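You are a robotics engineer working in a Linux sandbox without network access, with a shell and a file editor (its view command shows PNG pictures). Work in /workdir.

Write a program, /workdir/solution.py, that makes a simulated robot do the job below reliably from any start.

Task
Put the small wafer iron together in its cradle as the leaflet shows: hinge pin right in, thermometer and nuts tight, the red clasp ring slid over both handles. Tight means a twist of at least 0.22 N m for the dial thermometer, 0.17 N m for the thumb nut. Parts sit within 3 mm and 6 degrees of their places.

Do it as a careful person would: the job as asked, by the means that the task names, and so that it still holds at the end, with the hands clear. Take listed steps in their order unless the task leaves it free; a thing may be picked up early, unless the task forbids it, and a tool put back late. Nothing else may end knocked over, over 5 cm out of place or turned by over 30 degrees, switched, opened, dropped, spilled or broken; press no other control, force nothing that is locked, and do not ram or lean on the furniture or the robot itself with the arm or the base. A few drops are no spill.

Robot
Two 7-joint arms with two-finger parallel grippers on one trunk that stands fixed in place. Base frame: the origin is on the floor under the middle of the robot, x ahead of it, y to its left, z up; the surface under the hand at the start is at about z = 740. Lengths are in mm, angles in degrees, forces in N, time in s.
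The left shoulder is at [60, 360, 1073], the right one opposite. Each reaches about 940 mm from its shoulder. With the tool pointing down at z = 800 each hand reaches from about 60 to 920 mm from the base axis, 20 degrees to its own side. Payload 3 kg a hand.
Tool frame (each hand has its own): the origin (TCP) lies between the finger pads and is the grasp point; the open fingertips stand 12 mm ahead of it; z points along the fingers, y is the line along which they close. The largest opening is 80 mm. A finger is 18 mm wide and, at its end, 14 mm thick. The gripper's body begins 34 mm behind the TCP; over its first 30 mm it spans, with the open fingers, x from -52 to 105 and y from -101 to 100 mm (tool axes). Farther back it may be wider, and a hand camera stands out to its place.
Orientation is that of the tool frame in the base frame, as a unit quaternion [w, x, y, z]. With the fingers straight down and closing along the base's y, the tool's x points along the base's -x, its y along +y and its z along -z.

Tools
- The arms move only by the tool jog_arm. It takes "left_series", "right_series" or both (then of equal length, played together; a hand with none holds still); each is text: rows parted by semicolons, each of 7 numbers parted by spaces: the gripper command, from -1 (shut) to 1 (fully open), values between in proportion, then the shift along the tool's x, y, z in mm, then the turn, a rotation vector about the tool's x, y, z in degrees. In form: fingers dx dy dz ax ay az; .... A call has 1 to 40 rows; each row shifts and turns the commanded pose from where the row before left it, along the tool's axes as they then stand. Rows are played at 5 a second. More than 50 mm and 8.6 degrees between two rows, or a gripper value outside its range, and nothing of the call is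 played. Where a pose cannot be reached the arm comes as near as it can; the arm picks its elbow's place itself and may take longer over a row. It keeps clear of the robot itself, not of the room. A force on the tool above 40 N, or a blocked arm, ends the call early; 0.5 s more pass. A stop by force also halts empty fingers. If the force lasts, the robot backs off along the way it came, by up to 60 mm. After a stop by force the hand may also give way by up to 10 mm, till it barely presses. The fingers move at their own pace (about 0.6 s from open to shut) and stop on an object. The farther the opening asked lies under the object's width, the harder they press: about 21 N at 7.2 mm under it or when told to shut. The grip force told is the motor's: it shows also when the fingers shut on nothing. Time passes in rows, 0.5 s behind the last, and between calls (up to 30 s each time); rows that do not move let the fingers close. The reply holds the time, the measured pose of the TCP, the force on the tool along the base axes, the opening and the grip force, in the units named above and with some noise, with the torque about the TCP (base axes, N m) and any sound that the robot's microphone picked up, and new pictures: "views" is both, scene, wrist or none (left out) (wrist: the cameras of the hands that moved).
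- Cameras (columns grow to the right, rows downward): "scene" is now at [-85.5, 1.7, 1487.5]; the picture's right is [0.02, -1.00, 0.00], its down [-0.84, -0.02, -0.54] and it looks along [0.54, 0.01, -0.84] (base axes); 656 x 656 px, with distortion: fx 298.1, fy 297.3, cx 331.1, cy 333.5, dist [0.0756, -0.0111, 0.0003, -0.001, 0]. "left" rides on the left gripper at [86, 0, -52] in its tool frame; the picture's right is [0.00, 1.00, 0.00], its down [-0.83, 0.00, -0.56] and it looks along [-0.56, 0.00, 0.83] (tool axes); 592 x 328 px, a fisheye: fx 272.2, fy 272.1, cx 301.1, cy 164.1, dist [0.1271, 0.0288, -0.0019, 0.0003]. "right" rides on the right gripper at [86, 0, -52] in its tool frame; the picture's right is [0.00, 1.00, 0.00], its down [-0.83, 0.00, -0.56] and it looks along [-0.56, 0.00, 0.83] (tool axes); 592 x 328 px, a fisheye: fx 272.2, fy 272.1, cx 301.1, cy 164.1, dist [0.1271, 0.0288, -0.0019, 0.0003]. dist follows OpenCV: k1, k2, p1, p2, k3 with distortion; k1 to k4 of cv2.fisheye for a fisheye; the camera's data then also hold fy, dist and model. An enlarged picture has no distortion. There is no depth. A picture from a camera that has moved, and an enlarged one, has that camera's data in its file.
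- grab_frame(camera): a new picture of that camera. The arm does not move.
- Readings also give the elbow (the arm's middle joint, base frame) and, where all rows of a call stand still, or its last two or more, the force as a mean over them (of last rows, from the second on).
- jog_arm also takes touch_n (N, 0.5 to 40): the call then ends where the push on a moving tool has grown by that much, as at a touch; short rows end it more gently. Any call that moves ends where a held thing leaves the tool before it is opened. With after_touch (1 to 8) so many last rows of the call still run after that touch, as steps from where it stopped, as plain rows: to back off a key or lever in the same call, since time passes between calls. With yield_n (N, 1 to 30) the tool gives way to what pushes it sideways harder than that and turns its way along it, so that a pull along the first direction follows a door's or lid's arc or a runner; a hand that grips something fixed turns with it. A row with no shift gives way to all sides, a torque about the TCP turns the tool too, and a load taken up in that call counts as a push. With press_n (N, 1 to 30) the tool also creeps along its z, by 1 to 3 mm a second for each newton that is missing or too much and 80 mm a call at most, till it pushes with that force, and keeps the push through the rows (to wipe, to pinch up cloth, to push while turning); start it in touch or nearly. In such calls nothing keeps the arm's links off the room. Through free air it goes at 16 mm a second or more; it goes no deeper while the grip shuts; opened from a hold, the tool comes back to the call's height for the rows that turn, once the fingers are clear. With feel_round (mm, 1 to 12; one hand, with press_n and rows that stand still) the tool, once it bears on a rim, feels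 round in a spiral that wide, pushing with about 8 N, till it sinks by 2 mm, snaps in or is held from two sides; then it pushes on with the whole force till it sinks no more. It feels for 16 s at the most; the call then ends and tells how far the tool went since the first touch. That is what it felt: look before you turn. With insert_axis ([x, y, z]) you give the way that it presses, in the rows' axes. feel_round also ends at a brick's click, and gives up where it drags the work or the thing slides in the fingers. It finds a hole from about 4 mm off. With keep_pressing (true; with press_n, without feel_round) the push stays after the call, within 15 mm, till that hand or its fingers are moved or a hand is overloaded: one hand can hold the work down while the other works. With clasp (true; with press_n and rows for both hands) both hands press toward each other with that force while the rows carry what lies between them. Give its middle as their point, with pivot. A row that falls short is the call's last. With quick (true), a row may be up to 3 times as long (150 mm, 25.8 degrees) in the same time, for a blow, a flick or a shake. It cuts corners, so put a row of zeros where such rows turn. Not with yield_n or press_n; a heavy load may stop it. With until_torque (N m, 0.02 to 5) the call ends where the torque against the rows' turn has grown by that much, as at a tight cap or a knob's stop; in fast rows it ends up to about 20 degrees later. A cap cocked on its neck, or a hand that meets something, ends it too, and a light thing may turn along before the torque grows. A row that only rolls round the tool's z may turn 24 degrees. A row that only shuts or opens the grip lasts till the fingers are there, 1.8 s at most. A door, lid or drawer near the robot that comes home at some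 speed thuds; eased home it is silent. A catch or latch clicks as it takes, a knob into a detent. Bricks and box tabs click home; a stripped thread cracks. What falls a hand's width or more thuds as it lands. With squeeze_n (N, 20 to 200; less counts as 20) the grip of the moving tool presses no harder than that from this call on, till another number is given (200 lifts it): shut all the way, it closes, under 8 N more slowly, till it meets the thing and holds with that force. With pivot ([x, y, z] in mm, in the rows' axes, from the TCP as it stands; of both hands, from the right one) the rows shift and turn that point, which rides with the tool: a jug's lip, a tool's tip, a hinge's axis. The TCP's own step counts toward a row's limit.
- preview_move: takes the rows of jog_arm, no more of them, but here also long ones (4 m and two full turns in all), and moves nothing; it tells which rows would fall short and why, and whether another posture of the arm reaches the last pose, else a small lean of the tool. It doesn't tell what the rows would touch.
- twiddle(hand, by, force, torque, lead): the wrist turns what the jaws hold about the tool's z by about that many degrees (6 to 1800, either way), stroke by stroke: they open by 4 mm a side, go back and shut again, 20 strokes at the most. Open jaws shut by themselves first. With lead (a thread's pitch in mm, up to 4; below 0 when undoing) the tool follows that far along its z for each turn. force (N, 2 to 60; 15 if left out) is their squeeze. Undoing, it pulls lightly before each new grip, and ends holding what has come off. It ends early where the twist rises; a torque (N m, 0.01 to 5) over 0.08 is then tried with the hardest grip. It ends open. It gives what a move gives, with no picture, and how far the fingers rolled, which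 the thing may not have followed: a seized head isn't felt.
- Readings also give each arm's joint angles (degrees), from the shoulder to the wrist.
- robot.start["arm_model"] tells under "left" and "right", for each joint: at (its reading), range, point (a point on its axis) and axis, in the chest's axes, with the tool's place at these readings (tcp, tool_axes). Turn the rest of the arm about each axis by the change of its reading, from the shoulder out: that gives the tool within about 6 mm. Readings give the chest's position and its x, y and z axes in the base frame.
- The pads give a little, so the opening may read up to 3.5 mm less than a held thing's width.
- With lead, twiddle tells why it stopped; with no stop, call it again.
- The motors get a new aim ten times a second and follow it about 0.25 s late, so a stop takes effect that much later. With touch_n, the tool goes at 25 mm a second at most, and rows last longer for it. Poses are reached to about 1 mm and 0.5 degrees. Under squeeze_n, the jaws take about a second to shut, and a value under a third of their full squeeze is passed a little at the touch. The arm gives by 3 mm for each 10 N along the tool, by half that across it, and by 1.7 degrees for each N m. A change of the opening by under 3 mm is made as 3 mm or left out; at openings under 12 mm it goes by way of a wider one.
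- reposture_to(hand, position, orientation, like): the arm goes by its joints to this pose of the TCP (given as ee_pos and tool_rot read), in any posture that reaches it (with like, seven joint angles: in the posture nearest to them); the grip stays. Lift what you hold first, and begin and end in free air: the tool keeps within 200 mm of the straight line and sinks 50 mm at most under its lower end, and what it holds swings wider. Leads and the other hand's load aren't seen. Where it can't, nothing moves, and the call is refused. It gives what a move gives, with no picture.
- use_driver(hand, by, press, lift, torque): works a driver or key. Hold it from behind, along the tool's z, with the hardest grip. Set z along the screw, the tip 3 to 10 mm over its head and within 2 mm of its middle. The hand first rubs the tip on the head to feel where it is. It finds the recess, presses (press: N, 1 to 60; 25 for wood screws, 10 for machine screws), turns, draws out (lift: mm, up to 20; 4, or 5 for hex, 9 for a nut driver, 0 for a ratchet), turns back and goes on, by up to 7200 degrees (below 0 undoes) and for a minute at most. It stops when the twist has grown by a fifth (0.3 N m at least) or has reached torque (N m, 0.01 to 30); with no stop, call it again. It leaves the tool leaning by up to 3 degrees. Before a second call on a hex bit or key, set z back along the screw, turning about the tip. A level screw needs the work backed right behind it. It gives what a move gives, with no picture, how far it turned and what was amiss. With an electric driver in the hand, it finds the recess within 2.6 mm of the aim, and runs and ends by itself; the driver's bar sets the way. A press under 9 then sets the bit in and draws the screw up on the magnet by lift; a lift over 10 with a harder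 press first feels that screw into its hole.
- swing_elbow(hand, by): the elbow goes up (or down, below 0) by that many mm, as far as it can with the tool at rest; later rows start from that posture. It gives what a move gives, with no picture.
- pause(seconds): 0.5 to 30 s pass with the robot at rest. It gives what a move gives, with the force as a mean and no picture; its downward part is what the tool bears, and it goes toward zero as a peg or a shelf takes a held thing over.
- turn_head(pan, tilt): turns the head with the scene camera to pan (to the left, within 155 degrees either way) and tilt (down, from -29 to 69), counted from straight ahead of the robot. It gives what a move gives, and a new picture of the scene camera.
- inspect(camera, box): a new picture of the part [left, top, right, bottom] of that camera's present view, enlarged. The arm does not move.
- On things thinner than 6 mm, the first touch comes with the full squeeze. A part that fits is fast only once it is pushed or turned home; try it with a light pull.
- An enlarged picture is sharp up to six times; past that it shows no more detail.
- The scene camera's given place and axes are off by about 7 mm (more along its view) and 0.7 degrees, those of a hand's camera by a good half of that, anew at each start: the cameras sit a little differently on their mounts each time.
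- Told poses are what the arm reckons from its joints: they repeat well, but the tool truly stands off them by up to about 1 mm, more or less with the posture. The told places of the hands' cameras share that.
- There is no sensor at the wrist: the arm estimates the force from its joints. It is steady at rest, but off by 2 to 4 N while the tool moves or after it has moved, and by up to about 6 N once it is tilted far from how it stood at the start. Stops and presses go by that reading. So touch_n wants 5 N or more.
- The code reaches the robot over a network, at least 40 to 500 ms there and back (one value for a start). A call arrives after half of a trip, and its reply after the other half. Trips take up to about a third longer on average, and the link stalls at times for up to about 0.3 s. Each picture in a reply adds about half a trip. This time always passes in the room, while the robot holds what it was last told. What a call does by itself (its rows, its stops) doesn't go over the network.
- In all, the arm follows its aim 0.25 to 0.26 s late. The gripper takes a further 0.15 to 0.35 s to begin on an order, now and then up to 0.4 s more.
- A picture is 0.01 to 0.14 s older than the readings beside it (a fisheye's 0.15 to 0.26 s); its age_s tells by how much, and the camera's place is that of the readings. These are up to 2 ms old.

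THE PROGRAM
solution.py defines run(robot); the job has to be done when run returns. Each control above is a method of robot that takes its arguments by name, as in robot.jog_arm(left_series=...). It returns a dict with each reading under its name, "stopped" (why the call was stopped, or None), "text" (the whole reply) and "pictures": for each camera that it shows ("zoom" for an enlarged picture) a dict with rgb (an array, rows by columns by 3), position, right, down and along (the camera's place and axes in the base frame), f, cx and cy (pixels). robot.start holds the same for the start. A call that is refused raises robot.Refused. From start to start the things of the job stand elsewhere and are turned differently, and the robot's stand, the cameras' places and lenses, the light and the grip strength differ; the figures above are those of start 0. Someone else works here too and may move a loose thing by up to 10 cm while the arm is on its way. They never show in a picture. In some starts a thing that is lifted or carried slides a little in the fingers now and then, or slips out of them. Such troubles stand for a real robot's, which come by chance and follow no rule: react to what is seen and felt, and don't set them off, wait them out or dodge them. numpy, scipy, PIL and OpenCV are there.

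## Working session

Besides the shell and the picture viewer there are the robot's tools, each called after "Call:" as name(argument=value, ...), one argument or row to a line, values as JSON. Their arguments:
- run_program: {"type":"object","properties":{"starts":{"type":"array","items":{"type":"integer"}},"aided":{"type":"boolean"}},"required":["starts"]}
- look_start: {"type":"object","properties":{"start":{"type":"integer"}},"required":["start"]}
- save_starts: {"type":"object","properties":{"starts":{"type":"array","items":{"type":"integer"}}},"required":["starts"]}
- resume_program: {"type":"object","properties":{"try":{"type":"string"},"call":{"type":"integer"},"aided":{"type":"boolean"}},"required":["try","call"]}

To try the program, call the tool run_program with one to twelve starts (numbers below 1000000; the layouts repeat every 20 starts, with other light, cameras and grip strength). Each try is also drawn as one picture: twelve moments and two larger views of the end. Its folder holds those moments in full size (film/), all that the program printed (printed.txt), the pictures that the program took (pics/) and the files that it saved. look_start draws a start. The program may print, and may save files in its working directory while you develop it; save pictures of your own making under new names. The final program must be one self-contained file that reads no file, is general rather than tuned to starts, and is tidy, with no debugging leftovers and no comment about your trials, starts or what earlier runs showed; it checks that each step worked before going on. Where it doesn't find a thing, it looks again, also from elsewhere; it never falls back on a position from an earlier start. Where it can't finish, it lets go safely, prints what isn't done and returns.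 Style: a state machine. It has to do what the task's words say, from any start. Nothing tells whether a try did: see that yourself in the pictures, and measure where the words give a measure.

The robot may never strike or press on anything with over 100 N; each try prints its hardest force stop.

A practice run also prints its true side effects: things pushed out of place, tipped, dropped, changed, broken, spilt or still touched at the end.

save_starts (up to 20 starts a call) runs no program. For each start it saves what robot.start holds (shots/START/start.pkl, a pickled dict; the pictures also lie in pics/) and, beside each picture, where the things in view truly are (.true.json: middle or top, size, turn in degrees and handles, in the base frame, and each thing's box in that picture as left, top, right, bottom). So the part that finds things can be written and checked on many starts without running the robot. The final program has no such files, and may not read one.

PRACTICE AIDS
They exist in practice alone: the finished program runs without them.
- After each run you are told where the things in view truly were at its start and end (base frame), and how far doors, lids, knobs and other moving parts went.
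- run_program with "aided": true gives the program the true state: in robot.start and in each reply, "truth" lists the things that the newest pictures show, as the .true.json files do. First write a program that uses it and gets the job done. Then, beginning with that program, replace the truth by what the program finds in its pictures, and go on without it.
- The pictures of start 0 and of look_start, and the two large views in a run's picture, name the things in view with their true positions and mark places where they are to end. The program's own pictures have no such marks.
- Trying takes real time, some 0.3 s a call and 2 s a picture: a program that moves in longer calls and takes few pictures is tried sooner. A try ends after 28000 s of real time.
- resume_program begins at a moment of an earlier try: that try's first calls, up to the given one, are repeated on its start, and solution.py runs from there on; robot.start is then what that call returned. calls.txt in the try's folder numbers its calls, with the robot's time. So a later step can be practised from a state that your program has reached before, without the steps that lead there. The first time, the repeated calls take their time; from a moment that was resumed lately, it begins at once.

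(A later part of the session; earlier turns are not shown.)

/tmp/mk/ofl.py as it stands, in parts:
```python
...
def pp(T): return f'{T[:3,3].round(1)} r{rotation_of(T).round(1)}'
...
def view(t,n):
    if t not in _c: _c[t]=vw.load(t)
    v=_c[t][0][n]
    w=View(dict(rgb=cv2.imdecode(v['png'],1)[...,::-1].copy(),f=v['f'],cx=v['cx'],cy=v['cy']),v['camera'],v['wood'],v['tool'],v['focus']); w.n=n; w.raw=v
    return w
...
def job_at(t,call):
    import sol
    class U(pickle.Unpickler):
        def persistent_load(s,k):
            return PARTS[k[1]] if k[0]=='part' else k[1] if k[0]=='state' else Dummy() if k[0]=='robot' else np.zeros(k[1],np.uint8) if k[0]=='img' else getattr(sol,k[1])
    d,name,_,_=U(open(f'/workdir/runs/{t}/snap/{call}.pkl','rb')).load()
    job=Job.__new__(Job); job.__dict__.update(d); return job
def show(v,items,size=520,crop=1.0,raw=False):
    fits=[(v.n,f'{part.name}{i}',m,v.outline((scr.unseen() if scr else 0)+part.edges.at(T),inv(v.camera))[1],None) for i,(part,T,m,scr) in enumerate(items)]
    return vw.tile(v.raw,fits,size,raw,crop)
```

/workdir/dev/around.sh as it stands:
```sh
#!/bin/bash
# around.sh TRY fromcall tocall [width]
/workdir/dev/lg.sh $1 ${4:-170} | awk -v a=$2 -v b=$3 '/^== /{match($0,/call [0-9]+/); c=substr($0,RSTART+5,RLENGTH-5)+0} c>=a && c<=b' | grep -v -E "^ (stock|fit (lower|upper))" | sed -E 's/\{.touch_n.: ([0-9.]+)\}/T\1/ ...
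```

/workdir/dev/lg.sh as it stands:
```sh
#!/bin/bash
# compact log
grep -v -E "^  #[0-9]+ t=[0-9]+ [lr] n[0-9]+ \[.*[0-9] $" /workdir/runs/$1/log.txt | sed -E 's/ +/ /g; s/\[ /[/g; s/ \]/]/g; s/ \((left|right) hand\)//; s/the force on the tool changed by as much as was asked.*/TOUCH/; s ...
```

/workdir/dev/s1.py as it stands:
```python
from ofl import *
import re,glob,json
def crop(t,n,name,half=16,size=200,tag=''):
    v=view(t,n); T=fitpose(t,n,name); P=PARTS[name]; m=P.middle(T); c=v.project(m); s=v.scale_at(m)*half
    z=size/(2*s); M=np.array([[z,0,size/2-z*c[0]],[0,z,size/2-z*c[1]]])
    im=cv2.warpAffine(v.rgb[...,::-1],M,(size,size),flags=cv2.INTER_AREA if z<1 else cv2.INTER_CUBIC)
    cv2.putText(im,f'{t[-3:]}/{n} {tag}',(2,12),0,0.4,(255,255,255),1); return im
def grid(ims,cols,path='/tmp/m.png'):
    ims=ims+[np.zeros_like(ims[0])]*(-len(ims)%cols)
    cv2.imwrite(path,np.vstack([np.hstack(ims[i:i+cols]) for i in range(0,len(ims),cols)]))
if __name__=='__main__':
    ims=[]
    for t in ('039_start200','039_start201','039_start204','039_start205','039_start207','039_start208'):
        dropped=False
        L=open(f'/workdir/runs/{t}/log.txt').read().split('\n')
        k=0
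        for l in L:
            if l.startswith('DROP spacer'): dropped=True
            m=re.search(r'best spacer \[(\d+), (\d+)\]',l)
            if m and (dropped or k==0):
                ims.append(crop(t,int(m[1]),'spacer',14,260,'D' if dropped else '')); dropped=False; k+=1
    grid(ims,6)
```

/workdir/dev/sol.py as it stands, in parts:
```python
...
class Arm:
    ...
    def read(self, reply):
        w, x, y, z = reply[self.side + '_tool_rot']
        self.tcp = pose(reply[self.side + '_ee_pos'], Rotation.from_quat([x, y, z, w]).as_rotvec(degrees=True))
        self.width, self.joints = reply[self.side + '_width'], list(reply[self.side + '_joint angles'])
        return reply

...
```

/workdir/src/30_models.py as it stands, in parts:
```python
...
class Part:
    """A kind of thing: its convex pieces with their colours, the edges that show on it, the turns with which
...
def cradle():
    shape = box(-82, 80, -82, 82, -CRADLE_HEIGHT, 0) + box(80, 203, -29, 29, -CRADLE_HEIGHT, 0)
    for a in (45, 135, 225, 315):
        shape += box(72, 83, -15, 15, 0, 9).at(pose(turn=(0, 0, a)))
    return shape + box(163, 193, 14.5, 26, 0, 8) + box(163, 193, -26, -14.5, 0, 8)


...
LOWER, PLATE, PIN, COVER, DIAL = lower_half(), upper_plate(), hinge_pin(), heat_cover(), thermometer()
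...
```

```bash
cd /workdir; dev/around.sh 039_start208 355 420 210 | cut -c1-210 | head -60; dev/around.sh 039_start202 195 310 210 | cut -c1-200 | grep -v "^ #" | head -90
```

```text
== grasp spacer @358
 fit spacer [87] [0.59 -0.19 0.04 -0. 0. -0.] 0.87
 fit spacer [87] [0.59 -0.19 0.04 -0. 0. -0.] 0.87
 #363 t=838 l n13 T8 [421.4 64.8 755.4] err [0.27 0.24 0.81] [0.1 0. -0.1] F [-1.8 -0.5 2.5] J [-2 34 33 137 -52 23 -58] w 30.4 0.2 
== carry spacer @365
DROP spacer [505. 40. 860.]
!! trouble the part has slipped out of its hold
== recover spacer @368
== search spacer @372
== choose spacer @375
 plan spacer 1.9s left 9.6 open 30.8 take [492. 38. 759.] yaw -165 sw [-0. 30.] put [535. -38. 807.] yaw -91 sw [0. 30.]
== measure spacer @375
 plan spacer 1.3s left 8.6 open 30.8 take [492. 38. 759.] yaw -165 sw [-0. 30.] put [421. 57. 759.] yaw -120 sw [-0. 30.]
 plan spacer 0.9s left 2.6 open 30.8 take [425. 64. 754.] yaw -150 sw [0. 0.] put [536. -30. 802.] yaw -76 sw [0. -0.]
 plan spacer 0.0s left 8.6 open 30.8 take [492. 38. 759.] yaw -165 sw [-0. 30.] put [421. 57. 759.] yaw -120 sw [-0. 30.]
 plan spacer 1.0s left 2.6 open 30.8 take [425. 64. 754.] yaw -150 sw [-0. 0.] put [536. -30. 802.] yaw -76 sw [0. -0.]
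 plan spacer 0.0s left 8.6 open 30.8 take [492. 38. 759.] yaw -165 sw [-0. 30.] put [421. 57. 759.] yaw -120 sw [0. 30.]
 plan spacer 0.9s left 2.6 open 30.8 take [425. 64. 754.] yaw -150 sw [0. 0.] put [536. -30. 802.] yaw -76 sw [0. -0.]
 plan spacer 0.0s left 8.6 open 30.8 take [492. 38. 759.] yaw -165 sw [-0. 30.] put [421. 57. 759.] yaw -120 sw [-0. 30.]
 plan spacer 1.0s left 2.6 open 30.8 take [425. 64. 754.] yaw -150 sw [0. -0.] put [536. -30. 802.] yaw -76 sw [0. -0.]
 best spacer [90, 91] [499.4 40. 744.6] z [-0.01 0.01 1.] 0.82 of [0.82 0.82 0.82] 
== grasp spacer @384
 fit spacer [92] [0.29 -0.29 0.04 0. -0. -0.] 0.87
 fit spacer [92] [0.29 -0.3 0.04 0. -0. -0.] 0.87
 #389 t=896 l n13 T8 [488.5 36.6 764.4] err [-3.61 -1.06 5.85] [-0.4 -0.1 -0.2] F [-0.5 -2.5 1.8] J [12 35 26 127 -94 35 -47] w 31.1 0.0 TOUCH
!! trouble something is in the way of the spacer
== recover spacer @389
== search spacer @393
== choose spacer @396
 plan spacer 1.8s left 12.1 open 30.8 take [492. 38. 759.] yaw -165 sw [-0. 30.] put [535. -38. 807.] yaw -91 sw [0. 30.]
== measure spacer @396
 plan spacer 1.6s right 9.1 open 30.8 take [492. 38. 759.] yaw -165 sw [-0. 30.] put [418. 68. 759.] yaw 150 sw [-0. 30.]
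 plan spacer 0.9s left 2.6 open 30.8 take [425. 64. 754.] yaw -150 sw [0. 0.] put [536. -30. 802.] yaw -76 sw [0. -0.]
 plan spacer 0.0s right 9.1 open 30.8 take [492. 38. 759.] yaw -165 sw [-0. 30.] put [418. 68. 759.] yaw 150 sw [0. 30.]
 plan spacer 0.9s left 2.6 open 30.8 take [425. 64. 754.] yaw -150 sw [-0. 0.] put [536. -30. 802.] yaw -76 sw [0. -0.]
 plan spacer 0.0s right 9.1 open 30.8 take [492. 38. 759.] yaw -165 sw [-0. 30.] put [418. 68. 759.] yaw 150 sw [0. 30.]
 plan spacer 1.0s left 2.6 open 30.8 take [425. 64. 754.] yaw -150 sw [0. 0.] put [536. -30. 802.] yaw -76 sw [0. -0.]
 plan spacer 0.0s right 9.1 open 30.8 take [492. 38. 759.] yaw -165 sw [-0. 30.] put [418. 68. 759.] yaw 150 sw [0. 30.]
 plan spacer 1.0s left 2.6 open 30.8 take [425. 64. 754.] yaw -150 sw [0. -0.] put [536. -30. 802.] yaw -76 sw [0. -0.]
 best spacer [95, 96] [499.5 39.9 744.4] z [-0.01 0.01 1.] 0.81 of [0.8 0.8 0.8] 
== measure spacer @407
 plan spacer 1.6s right 9.2 open 30.8 take [492. 39. 759.] yaw -165 sw [-0. 30.] put [418. 68. 759.] yaw 150 sw [-0. 30.]
 plan spacer 1.0s right 2.5 open 30.8 take [425. 64. 754.] yaw 30 sw [-0. 0.] put [536. -30. 802.] yaw 74 sw [0. 0.]
 plan spacer 0.0s right 9.2 open 30.8 take [492. 39. 759.] yaw -165 sw [-0. 30.] put [418. 68. 759.] yaw 150 sw [0. 30.]
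 plan spacer 1.1s right 2.5 open 30.8 take [425. 64. 754.] yaw 30 sw [0. 0.] put [536. -30. 802.] yaw 74 sw [0. 0.]
 plan spacer 0.0s right 9.2 open 30.8 take [492. 39. 759.] yaw -165 sw [-0. 30.] put [418. 68. 759.] yaw 150 sw [0. 30.]
 plan spacer 1.0s right 2.5 open 30.8 take [425. 64. 754.] yaw 30 sw [0. 0.] put [536. -30. 802.] yaw 74 sw [0. 0.]
 plan spacer 0.0s right 9.2 open 30.8 take [492. 39. 759.] yaw -165 sw [-0. 30.] put [418. 68. 759.] yaw 150 sw [0. 30.]
 plan spacer 0.9s right 2.5 open 30.8 take [425. 64. 754.] yaw 30 sw [-0. 0.] put [536. -30. 802.] yaw 74 sw [0. 0.]
 best spacer [98, 99] [499.7 41.2 745.2] z [-0.01 0.01 1.] 0.84 of [0.84 0.84 0.84] 
== grasp spacer @418
 fit spacer [100] [0.33 -0.34 0.04 0. -0. -0.] 0.92
 fit spacer [100] [0.33 -0.34 0.04 0. -0. -0.] 0.92
 #423 t=983 r n13 T8 [489.1 37.7 765.4] err [-3.36 -1.1 6.65] [-0. -0. -0.3] F [-0.6 0.3 1.5] J [-102 -44 145 130 -19 -13 -119] w 30.9 0.0 TOUCH
!! trouble something is in the way of the spacer
== carry thermometer @198
DROP thermometer [635. -143. 863.]
!! trouble the part has slipped out of its hold
== recover thermometer @201
== search thermometer @205
== choose thermometer @208
 plan thermometer 0.1s right 0.3 open 57 take [707. -158. 764.] yaw 60 sw [0. -0.] put [594. 25. 834.] yaw 74 sw [0. 0.]
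== measure thermometer @208
 plan thermometer 0.0s right 4.5 open 44.4 take [720. -167. 770.] yaw 75 sw [0. -30.] put [418. 4. 772.] yaw -180 sw [-0. 48.]
 plan thermometer 0.2s right 6.3 open 57 take [443. 4. 766.] yaw -0 sw [0. 30.] put [589. 25. 831.] yaw -1 sw [-0. -60.]
 best thermometer [55, 56] [721.2 -161.6 751.7] z [0.03 -0. -1.] 0.67 of [0.67 0.66 0.66] 
== grasp thermometer @217
 fit thermometer [57] [-0.28 -1.59 -0.05 0. -0. 0.] 0.69
 fit thermometer [57] [-0.27 -1.58 -0.05 0. -0. 0.] 0.69
== set_down thermometer @224
== choose thermometer @229
== measure thermometer @231
 plan thermometer 0.1s left 2.9 open 57 take [434. 11. 777.] yaw -2 sw [14. 33.] put [593. 27. 833.] yaw -76 sw [0. -30.]
 best thermometer [59, 60] [425.7 8.6 770.2] z [0.87 0.16 0.47] 0.35 of [0.35 0.33 0.33] 
== grasp thermometer @240
 fit thermometer [61] [-0.13 -0.3 -0. 0. -0. -0.] 0.19
 fit thermometer [61] [-0.06 -0.3 -0. 0. 0. -0.] 0.19
!! trouble the thermometer has been moved
== recover thermometer @243
== search thermometer @247
== choose thermometer @250
 plan thermometer 0.1s left 3.7 open 57 take [434. 9. 777.] yaw 20 sw [-14. 33.] put [593. 27. 833.] yaw -76 sw [0. -30.]
== measure thermometer @250
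 plan thermometer 0.1s left 3.7 open 57 take [435. 7. 779.] yaw 20 sw [-14. 33.] put [593. 27. 833.] yaw -76 sw [0. -30.]
 best thermometer [64, 65] [426.1 5.8 771.3] z [0.89 0.17 0.43] 0.38 of [0.38 0.38 0.38] 
== grasp thermometer @259
 fit thermometer [66] [-0.1 0.44 0. -0. -0. 0.] 0.17
 fit thermometer [66] [0.02 0.1 0. -0. -0. 0.] 0.15
!! trouble the thermometer has been moved
== recover thermometer @262
== search thermometer @266
== choose thermometer @269
 plan thermometer 0.0s right 3.5 open 57 take [606. -412. 767.] yaw 32 sw [-14. 18.] put [591. 22. 832.] yaw 44 sw [-0. -45.]
== measure thermometer @273
 best thermometer [69, 70] [598.4 -413.8 762.4] z [0.82 -0.57 0.09] 0.06 of [0.06 0.05 0.05] 
!! trouble the thermometer is not where it was
== recover thermometer @282
== search thermometer @284
== choose thermometer @290
== measure thermometer @290
 best thermometer [74] [944.4 -231.9 757.8] z [-0.35 0. -0.94] 0.53 of [0.42 0.07 0.05] 
!! trouble no hand can take the thermometer
== recover thermometer @296
== search thermometer @298
== choose thermometer @301
== measure thermometer @301
 best thermometer [77] [941.1 -235.3 758.6] z [-0.34 0. -0.94] 0.53 of [0.53 0.53 0.53] 
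!! trouble no hand can take the thermometer
```

```bash
cd /workdir; python3 dev/vw.py 039_start202 58 59 60 61 63 64 69 74 -c 4 -s 400; cp /tmp/m.png /tmp/m1.png;  python3 dev/vw.py 039_start208 89 90 91 92 -c 4 -s 400; python3 -c "
import cv2,numpy as np
cv2.imwrite('/tmp/m.png',np.vstack([cv2.imread('/tmp/m1.png'),cv2.imread('/tmp/m.png')]))"; grep -E "stock" runs/039_start202/log.txt | tail -9 | cut -c1-260
```

```text
    stock 62 1.3s clasp ring(431,-520 0.67) parts board(415,-298 0.30) handle grip(572,-353 0.64) thermometer(426,9 0.30) thumb nut(516,-490 0.45) thumb nut(454,-267 0.42) spacer(436,-149 0.72) spacer(338,-385 0.51)
    stock 63 1.2s clasp ring(431,-520 0.67) parts board(415,-298 0.23) handle grip(572,-353 0.82) thermometer(426,9 0.21) thumb nut(454,-267 0.76) thumb nut(516,-490 0.45) spacer(436,-149 0.71) spacer(338,-385 0.51)
    stock 67 1.4s clasp ring(431,-520 0.67) parts board(415,-298 0.21) handle grip(572,-353 0.57) thermometer(599,-414 0.35) thumb nut(453,-267 0.47) thumb nut(516,-490 0.45) spacer(436,-149 0.74) spacer(338,-385 0.51)
    stock 68 1.0s clasp ring(431,-520 0.67) parts board(415,-298 0.21) spacer(436,-149 0.74) spacer(338,-385 0.51) handle grip(574,-354 0.76) thermometer(599,-414 0.21) thumb nut(518,-489 0.74) thumb nut(453,-267 0.40)
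    stock 71 1.1s clasp ring(431,-520 0.67) parts board(415,-298 0.21) handle grip(574,-354 0.76) thumb nut(518,-489 0.78) thumb nut(453,-267 0.40) spacer(436,-149 0.74) spacer(338,-385 0.51)
    stock 72 1.6s clasp ring(431,-520 0.60) parts board(415,-298 0.21) handle grip(575,-353 0.60) thermometer(950,-232 0.21) thumb nut(518,-489 0.55) thumb nut(456,-268 0.34) spacer(338,-385 0.51) spacer(438,-149 0.49)
    stock 73 0.4s clasp ring(431,-520 0.60) parts board(415,-298 0.21) handle grip(575,-353 0.60) thumb nut(518,-489 0.55) thumb nut(456,-268 0.34) thermometer(950,-232 0.21) spacer(338,-385 0.51) spacer(438,-149 0.49)
    stock 75 0.4s clasp ring(431,-520 0.60) parts board(415,-298 0.21) handle grip(575,-353 0.60) thumb nut(518,-489 0.55) thumb nut(456,-268 0.34) thermometer(944,-232 0.30) spacer(338,-385 0.51) spacer(438,-149 0.49)
    stock 76 0.6s clasp ring(431,-520 0.60) parts board(415,-298 0.21) thumb nut(518,-489 0.55) thumb nut(456,-268 0.34) handle grip(575,-353 0.60) thermometer(944,-232 0.21) spacer(338,-385 0.51) spacer(438,-149 0.49)
```

View /tmp/m.png

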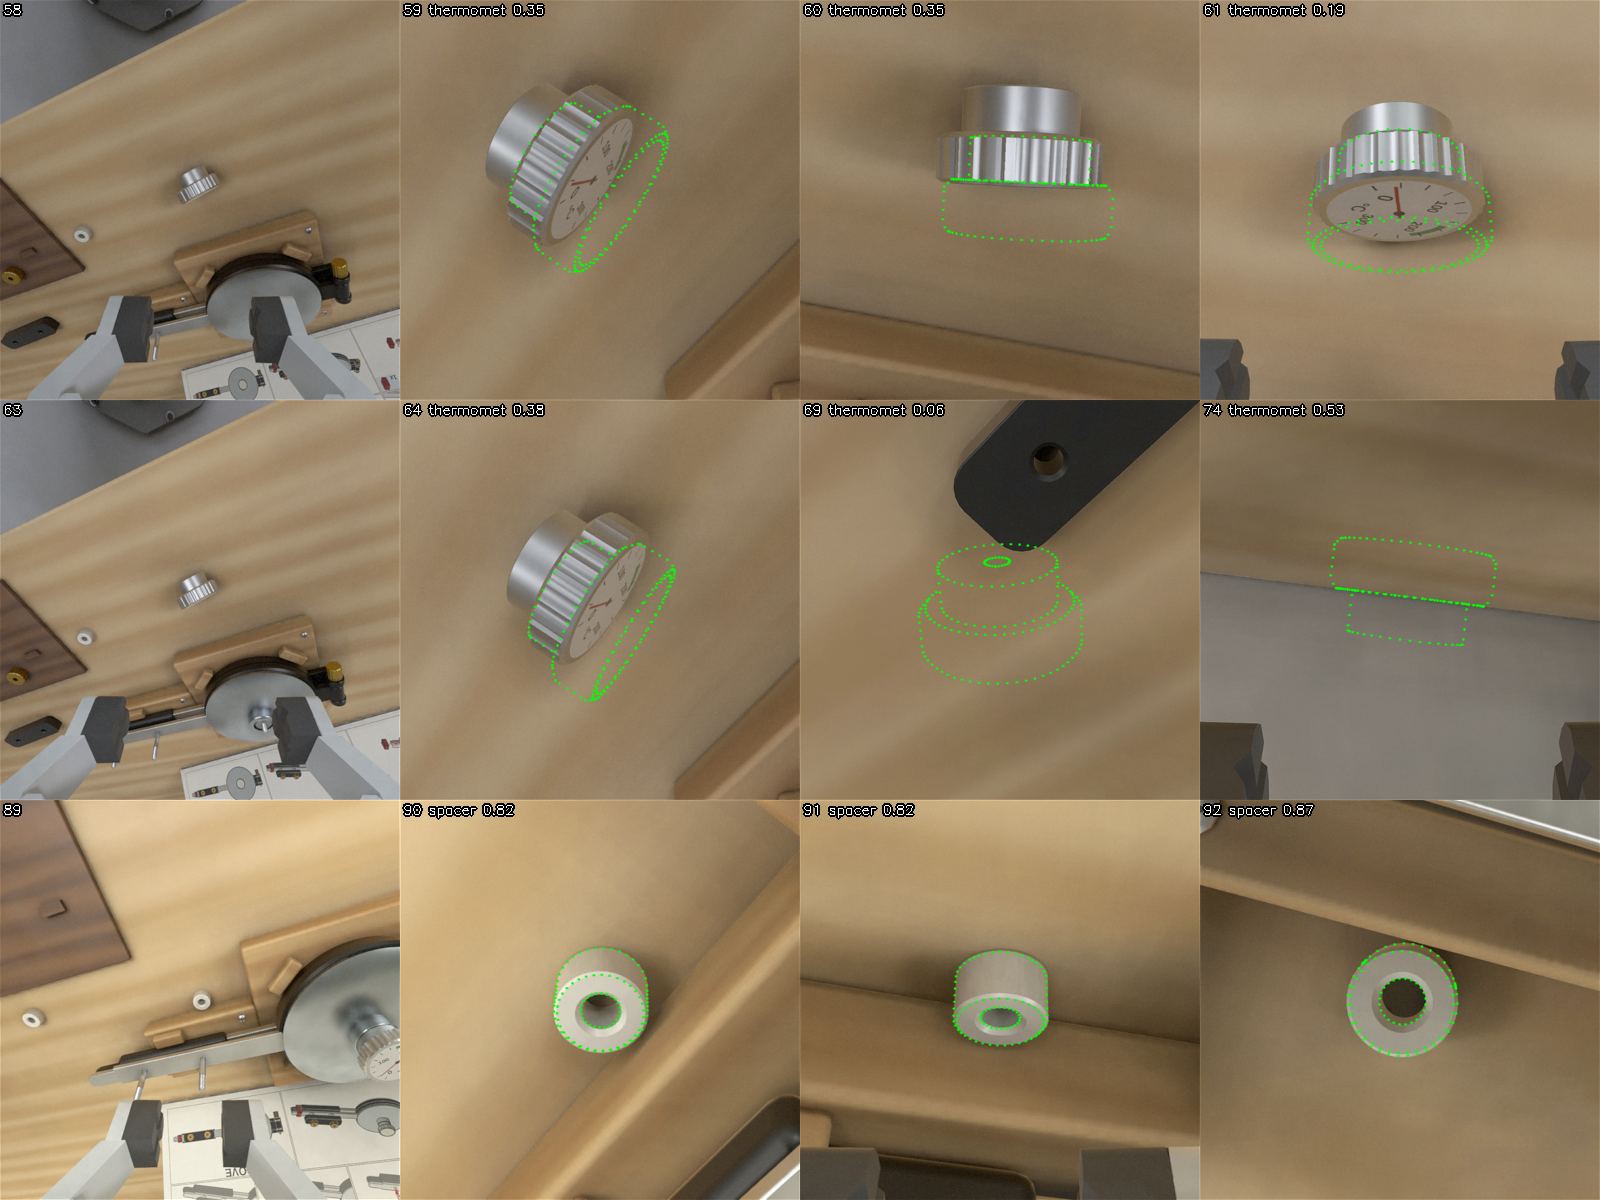

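```bash
cd /workdir; dev/lg.sh 039_start203 200 | awk '/DROP heat/{p=1} p' | grep -v "^ #" | head -24 | cut -c1-200; cd dev; cat > s6.py <<'EOF'
from s1 import *
CR=Part('cr',[(cradle(),'pale')])
job=job_at('039_start208',384); L=job.bench.bases[LOWER]; C=job.bench.centred[LOWER]; print(pp(L),pp(C))
ims=[show(view('039_start208',n),[(CR,L,1,None)],400) for n in (89,90,91,92)]
job=job_at('039_start200',530); L=job.bench.bases[LOWER];C=job.bench.centred[LOWER]; print(pp(L),pp(C))
ims+=[show(view('039_start200',n),[(CR,L,1,None)],400) for n in (123,124,125,126)]
ns=[int(m) for m in re.findall(r'stock (\d+)',open('/workdir/runs/039_start203/log.txt').read().split('DROP heat')[1])]; print(ns)
ims+=[show(view('039_start203',n),[],400) for n in ns[:4]]
grid(ims,4)
EOF
python3 s6.py
```

```text
DROP heat cover [614. 204. 861.]
!! trouble the part has slipped out of its hold
== recover heat cover (call 171)
== search heat cover (call 175)
 stock 45 0.4s clasp ring(328,-262 0.76) thumb nut(440,-287 0.75) thumb nut(427,-361 0.39) parts board(426,-245 0.38) handle grip(629,-347 0.45) thermometer(554,-270 0.57) spacer(404,-433 0.67) spacer
 stock 46 0.7s clasp ring(328,-262 0.76) thumb nut(440,-287 0.75) thumb nut(427,-361 0.39) parts board(426,-245 0.38) handle grip(629,-347 0.45) thermometer(554,-270 0.57) spacer(404,-433 0.67) spacer
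 stock 47 1.5s thumb nut(440,-287 0.75) thumb nut(427,-361 0.39) handle grip(629,-347 0.45) parts board(426,-245 0.26) thermometer(554,-270 0.57) clasp ring(328,-262 0.59) spacer(404,-433 0.67) spacer
!! trouble the heat cover is lost
== recover heat cover (call 184)
== survey heat cover (call 186)
 stock 48 1.3s parts board(426,-245 0.47) handle grip(629,-347 0.40) thermometer(554,-270 0.63) clasp ring(329,-263 0.57) thumb nut(441,-288 0.73) spacer(373,-141 0.72)
 stock 49 2.2s parts board(427,-245 0.62) handle grip(630,-347 0.73) thermometer(554,-270 0.63) clasp ring(329,-263 0.59) thumb nut(441,-288 0.73) thumb nut(425,-357 0.60) spacer(405,-435 0.79) spacer
 stock 50 1.0s parts board(427,-245 0.62) handle grip(630,-347 0.73) clasp ring(329,-263 0.59) thumb nut(441,-288 0.73) thumb nut(425,-357 0.60) thermometer(554,-270 0.63) spacer(405,-435 0.79) spacer
 stock 51 0.3s parts board(427,-245 0.61) clasp ring(329,-263 0.59) thumb nut(441,-288 0.73) thumb nut(425,-357 0.60) spacer(405,-435 0.79) spacer(373,-141 0.74) handle grip(630,-347 0.54) thermometer
 stock 52 0.8s parts board(427,-245 0.52) clasp ring(329,-263 0.59) thumb nut(441,-288 0.73) thumb nut(425,-357 0.60) handle grip(630,-347 0.54) thermometer(562,-202 0.34) spacer(405,-435 0.79) spacer
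 stock 53 1.6s parts board(427,-244 0.49) handle grip(630,-346 0.68) thermometer(554,-270 0.57) clasp ring(330,-263 0.66) thumb nut(441,-288 0.63) thumb nut(426,-356 0.49) spacer(373,-141 0.74) spacer
 stock 54 1.3s parts board(427,-245 0.50) handle grip(630,-348 0.62) thermometer(555,-270 0.52) clasp ring(329,-264 0.72) thumb nut(441,-288 0.76) thumb nut(426,-356 0.49) spacer(405,-434 0.69) spacer
 stock 55 1.2s handle grip(630,-348 0.62) thermometer(555,-270 0.40) clasp ring(329,-264 0.72) parts board(426,-255 0.57) thumb nut(441,-287 0.61) thumb nut(426,-356 0.34) spacer(405,-434 0.69) spacer
 stock 56 1.0s handle grip(630,-348 0.62) clasp ring(329,-264 0.72) parts board(426,-255 0.57) thermometer(555,-270 0.40) thumb nut(441,-287 0.61) thumb nut(426,-356 0.34) spacer(405,-434 0.69) spacer
 stock 57 1.0s clasp ring(329,-264 0.72) parts board(426,-255 0.44) handle grip(630,-347 0.71) thermometer(555,-271 0.69) thumb nut(442,-288 0.36) thumb nut(432,-351 0.33) spacer(405,-434 0.69) spacer
 stock 58 0.6s clasp ring(329,-264 0.72) thumb nut(442,-288 0.36) thumb nut(432,-351 0.33) spacer(405,-434 0.69) spacer(373,-152 0.53) parts board(426,-255 0.32) handle grip(630,-347 0.46) thermometer
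 stock 59 1.2s clasp ring(329,-264 0.72) parts board(392,-243 0.26) handle grip(630,-347 0.31) thermometer(554,-270 0.57) thumb nut(441,-287 0.75) thumb nut(432,-351 0.21) spacer(373,-152 0.47) spacer
 stock 60 0.8s clasp ring(329,-264 0.72) parts board(392,-243 0.23) handle grip(630,-347 0.31) thumb nut(441,-287 0.75) thumb nut(432,-351 0.21) thermometer(554,-270 0.57) spacer(373,-152 0.47) spacer
 stock 61 0.9s clasp ring(329,-264 0.72) parts board(392,-243 0.23) thumb nut(441,-287 0.75) thumb nut(432,-351 0.21) handle grip(631,-347 0.77) thermometer(554,-270 0.38) spacer(373,-152 0.47) spacer
[544.8 174.  764.8] r[ -0.  -0. -90.] [541.7 174.9 764.8] r[ -0.    0.  -89.9]
[593.3  75.2 764.6] r[ -0.    0.  -89.9] [592.3  74.7 764.6] r[ -0.    0.  -89.9]
[45, 46, 47, 48, 49, 50, 51, 52, 53, 54, 55, 56, 57, 58, 59, 60, 61, 62, 63, 64, 65, 66, 67, 68, 69, 70, 71, 72, 73, 74, 75, 76, 77, 78, 79, 80, 81, 82, 83, 84, 85, 86, 87, 88, 89, 90, 91, 92, 93, 94, 95, 96, 97, 98, 99, 100, 101, 102, 103, 104, 105, 106, 107, 108, 109, 110, 111, 112, 113, 114, 115, 116, 117, 118, 119, 120, 121, 122, 123, 124, 125, 126, 127, 128, 129, 130, 131, 132]
```

View /tmp/m.png

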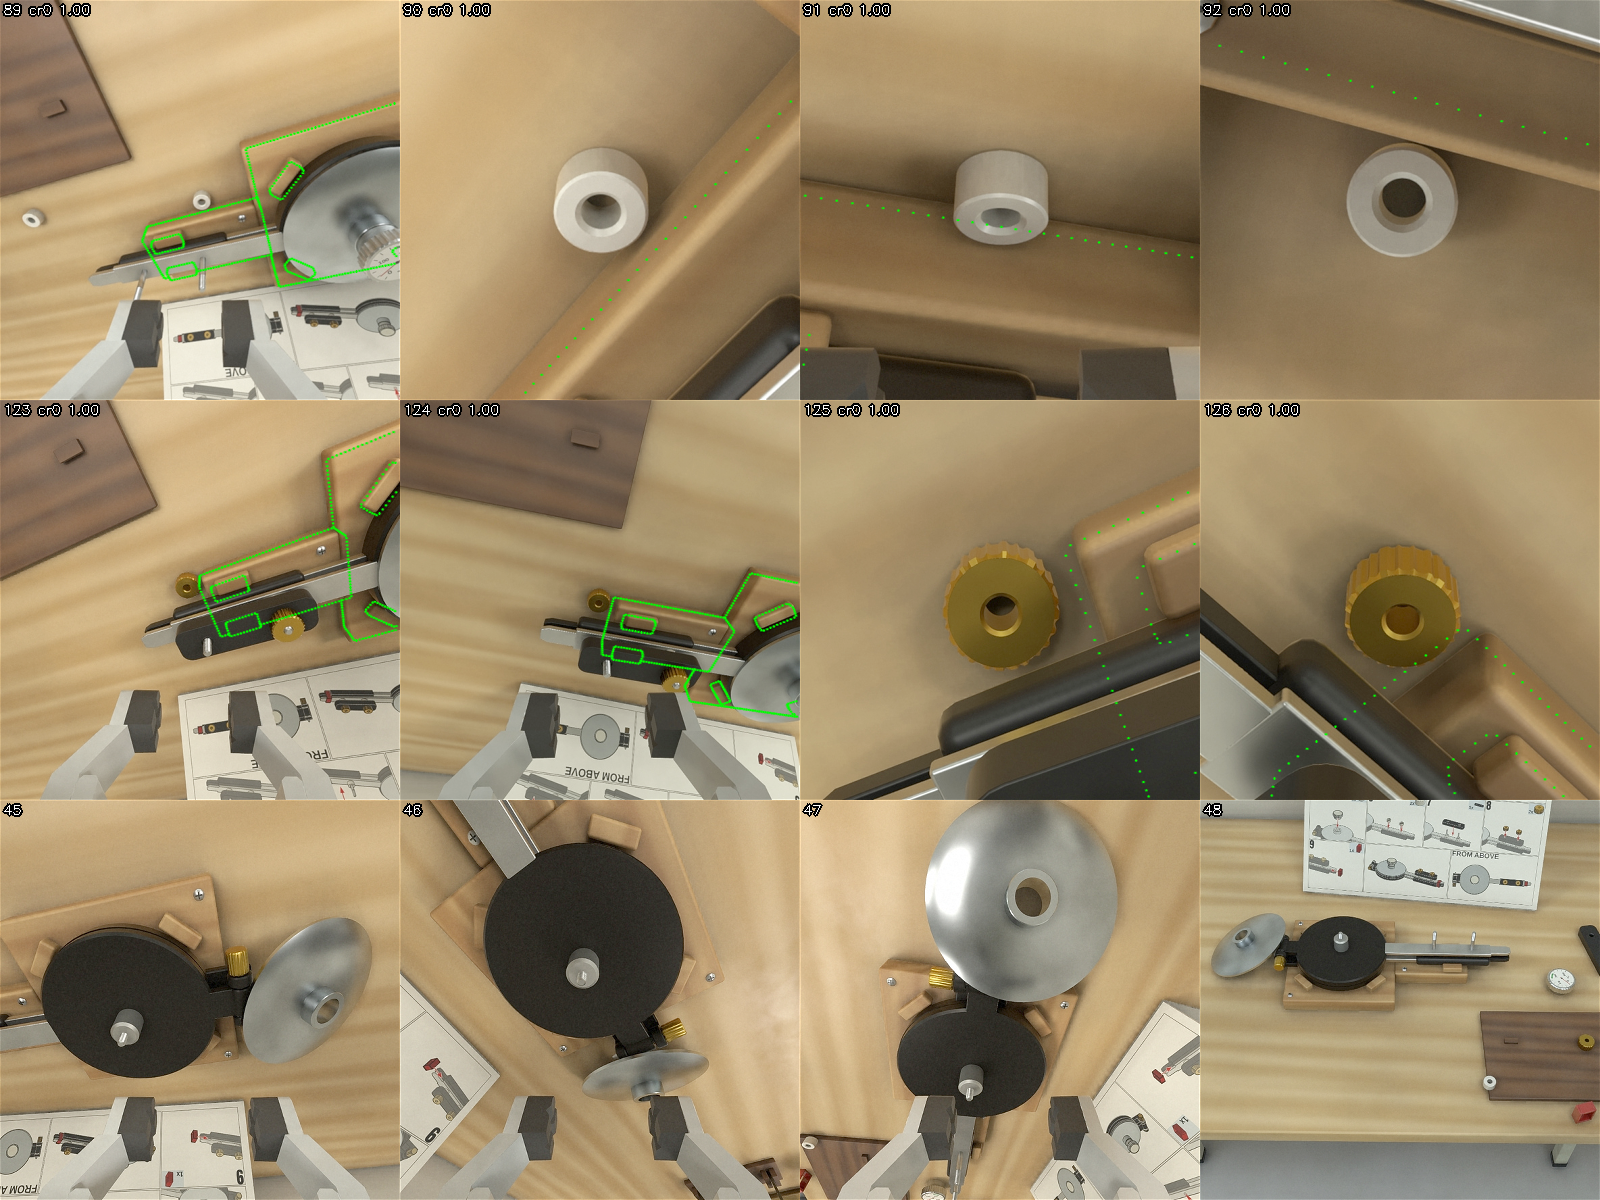

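```bash
cd /workdir; python3 - <<'EOF'
import re,glob
rows=[]
for d in sorted(glob.glob('runs/03[1248]_start*')):
    txt=open(d+'/log.txt').read()
    for blk in re.split(r'\n== ',txt):
        if blk.startswith('measure'):
            P=[float(x) for x in re.findall(r'plan [a-z ]+ [0-9.]+s (?:left|right) ([0-9.]+)',blk)]
            if P and (P[0]>6 or len(P)>1): rows.append((blk.split('(')[0][8:],d[-12:],P[:5]))
for r in sorted(rows): print(r)
EOF
```

```text
('clasp ring ', '/031_start70', [10.3, 6.8, 9.7, 6.8, 9.7])
('clasp ring ', '/031_start71', [10.1, 6.7, 10.0, 6.7, 10.0])
('clasp ring ', '/031_start81', [6.1])
('clasp ring ', '/031_start83', [6.4])
('clasp ring ', '/031_start84', [6.4])
('clasp ring ', '/031_start85', [6.1])
('clasp ring ', '/032_start87', [9.3, 6.6, 9.8, 6.6, 9.8])
('clasp ring ', '/032_start90', [11.5, 6.8, 9.9, 6.8, 9.9])
('clasp ring ', '/032_start91', [10.0, 6.7, 9.6, 6.7, 9.6])
('clasp ring ', '038_start110', [11.4, 6.8, 9.8, 6.8, 9.8])
('clasp ring ', '038_start131', [9.7, 6.7, 9.5, 6.7, 9.5])
('handle grip ', '/031_start66', [8.5, 9.7, 1.1, 9.7, 1.1])
('handle grip ', '/031_start85', [1.1, 1.1])
('handle grip ', '/031_start88', [2.8, 0.3])
('handle grip ', '/031_start88', [2.8, 0.3])
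('handle grip ', '/032_start86', [8.7, 9.9, 1.4, 9.9, 1.4])
('handle grip ', '034_start105', [1.1, 1.1])
('handle grip ', '034_start106', [8.7, 9.9, 1.0, 9.9, 1.0])
('handle grip ', '034_start108', [2.8, 0.3])
('handle grip ', '034_start108', [2.8, 0.3])
('handle grip ', '038_start126', [8.7, 9.9, 1.3, 9.9, 1.3])
('hinge pin ', '/031_start66', [1.0, 3.4])
('hinge pin ', '/031_start71', [6.7])
('hinge pin ', '/032_start91', [6.9])
('hinge pin ', '034_start111', [6.8])
('hinge pin ', '038_start112', [6.8])
('hinge pin ', '038_start131', [6.9])
('spacer ', '/031_start57', [0.6, 2.3])
('spacer ', '/031_start71', [1.5, 2.2])
('spacer ', '/031_start71', [3.3, 2.3])
('spacer ', '/031_start80', [0.4, 2.0])
('spacer ', '/031_start81', [1.2, 1.9])
('spacer ', '/031_start82', [10.5, 8.6, 1.9, 8.6, 1.9])
('spacer ', '/031_start88', [1.4, 2.4])
('spacer ', '/031_start89', [0.8, 2.3])
('spacer ', '/032_start87', [0.5, 1.9])
('spacer ', '/032_start91', [1.9, 2.2])
('spacer ', '/032_start91', [3.3, 2.3])
('spacer ', '/032_start92', [8.2, 6.8, 2.4, 6.8, 2.4])
('spacer ', '/032_start97', [0.7, 2.3])
('spacer ', '/032_start98', [1.2, 2.2])
('spacer ', '/032_start99', [1.1, 2.3])
('spacer ', '/034_start91', [1.9, 2.2])
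('spacer ', '/034_start91', [3.3, 2.3])
('spacer ', '034_start101', [1.0, 1.9])
('spacer ', '034_start102', [10.5, 7.3, 1.9, 7.4, 1.9])
('spacer ', '034_start108', [1.3, 2.3])
('spacer ', '034_start111', [1.9, 2.2])
('spacer ', '034_start111', [3.1, 2.3])
('spacer ', '038_start109', [0.8, 2.3])
('spacer ', '038_start112', [3.4, 2.3])
('spacer ', '038_start118', [1.2, 2.2])
('spacer ', '038_start119', [0.8, 2.3])
('spacer ', '038_start131', [1.5, 2.2])
('spacer ', '038_start131', [2.9, 2.3])
('thermometer ', '/031_start66', [1.2, 0.1])
('thermometer ', '/032_start86', [1.1, 0.1])
('thermometer ', '/032_start87', [1.9, 0.2])
('thermometer ', '/032_start93', [0.2, 0.1])
('thermometer ', '/034_start93', [0.1, 0.1])
('thermometer ', '034_start106', [1.1, 0.1])
('thermometer ', '034_start107', [1.9, 0.1])
('thermometer ', '038_start113', [0.1, 0.1])
('thermometer ', '038_start126', [1.1, 0.1])
('thumb nut ', '/032_start97', [11.1, 0.4, 11.1, 0.4, 9.5])
```

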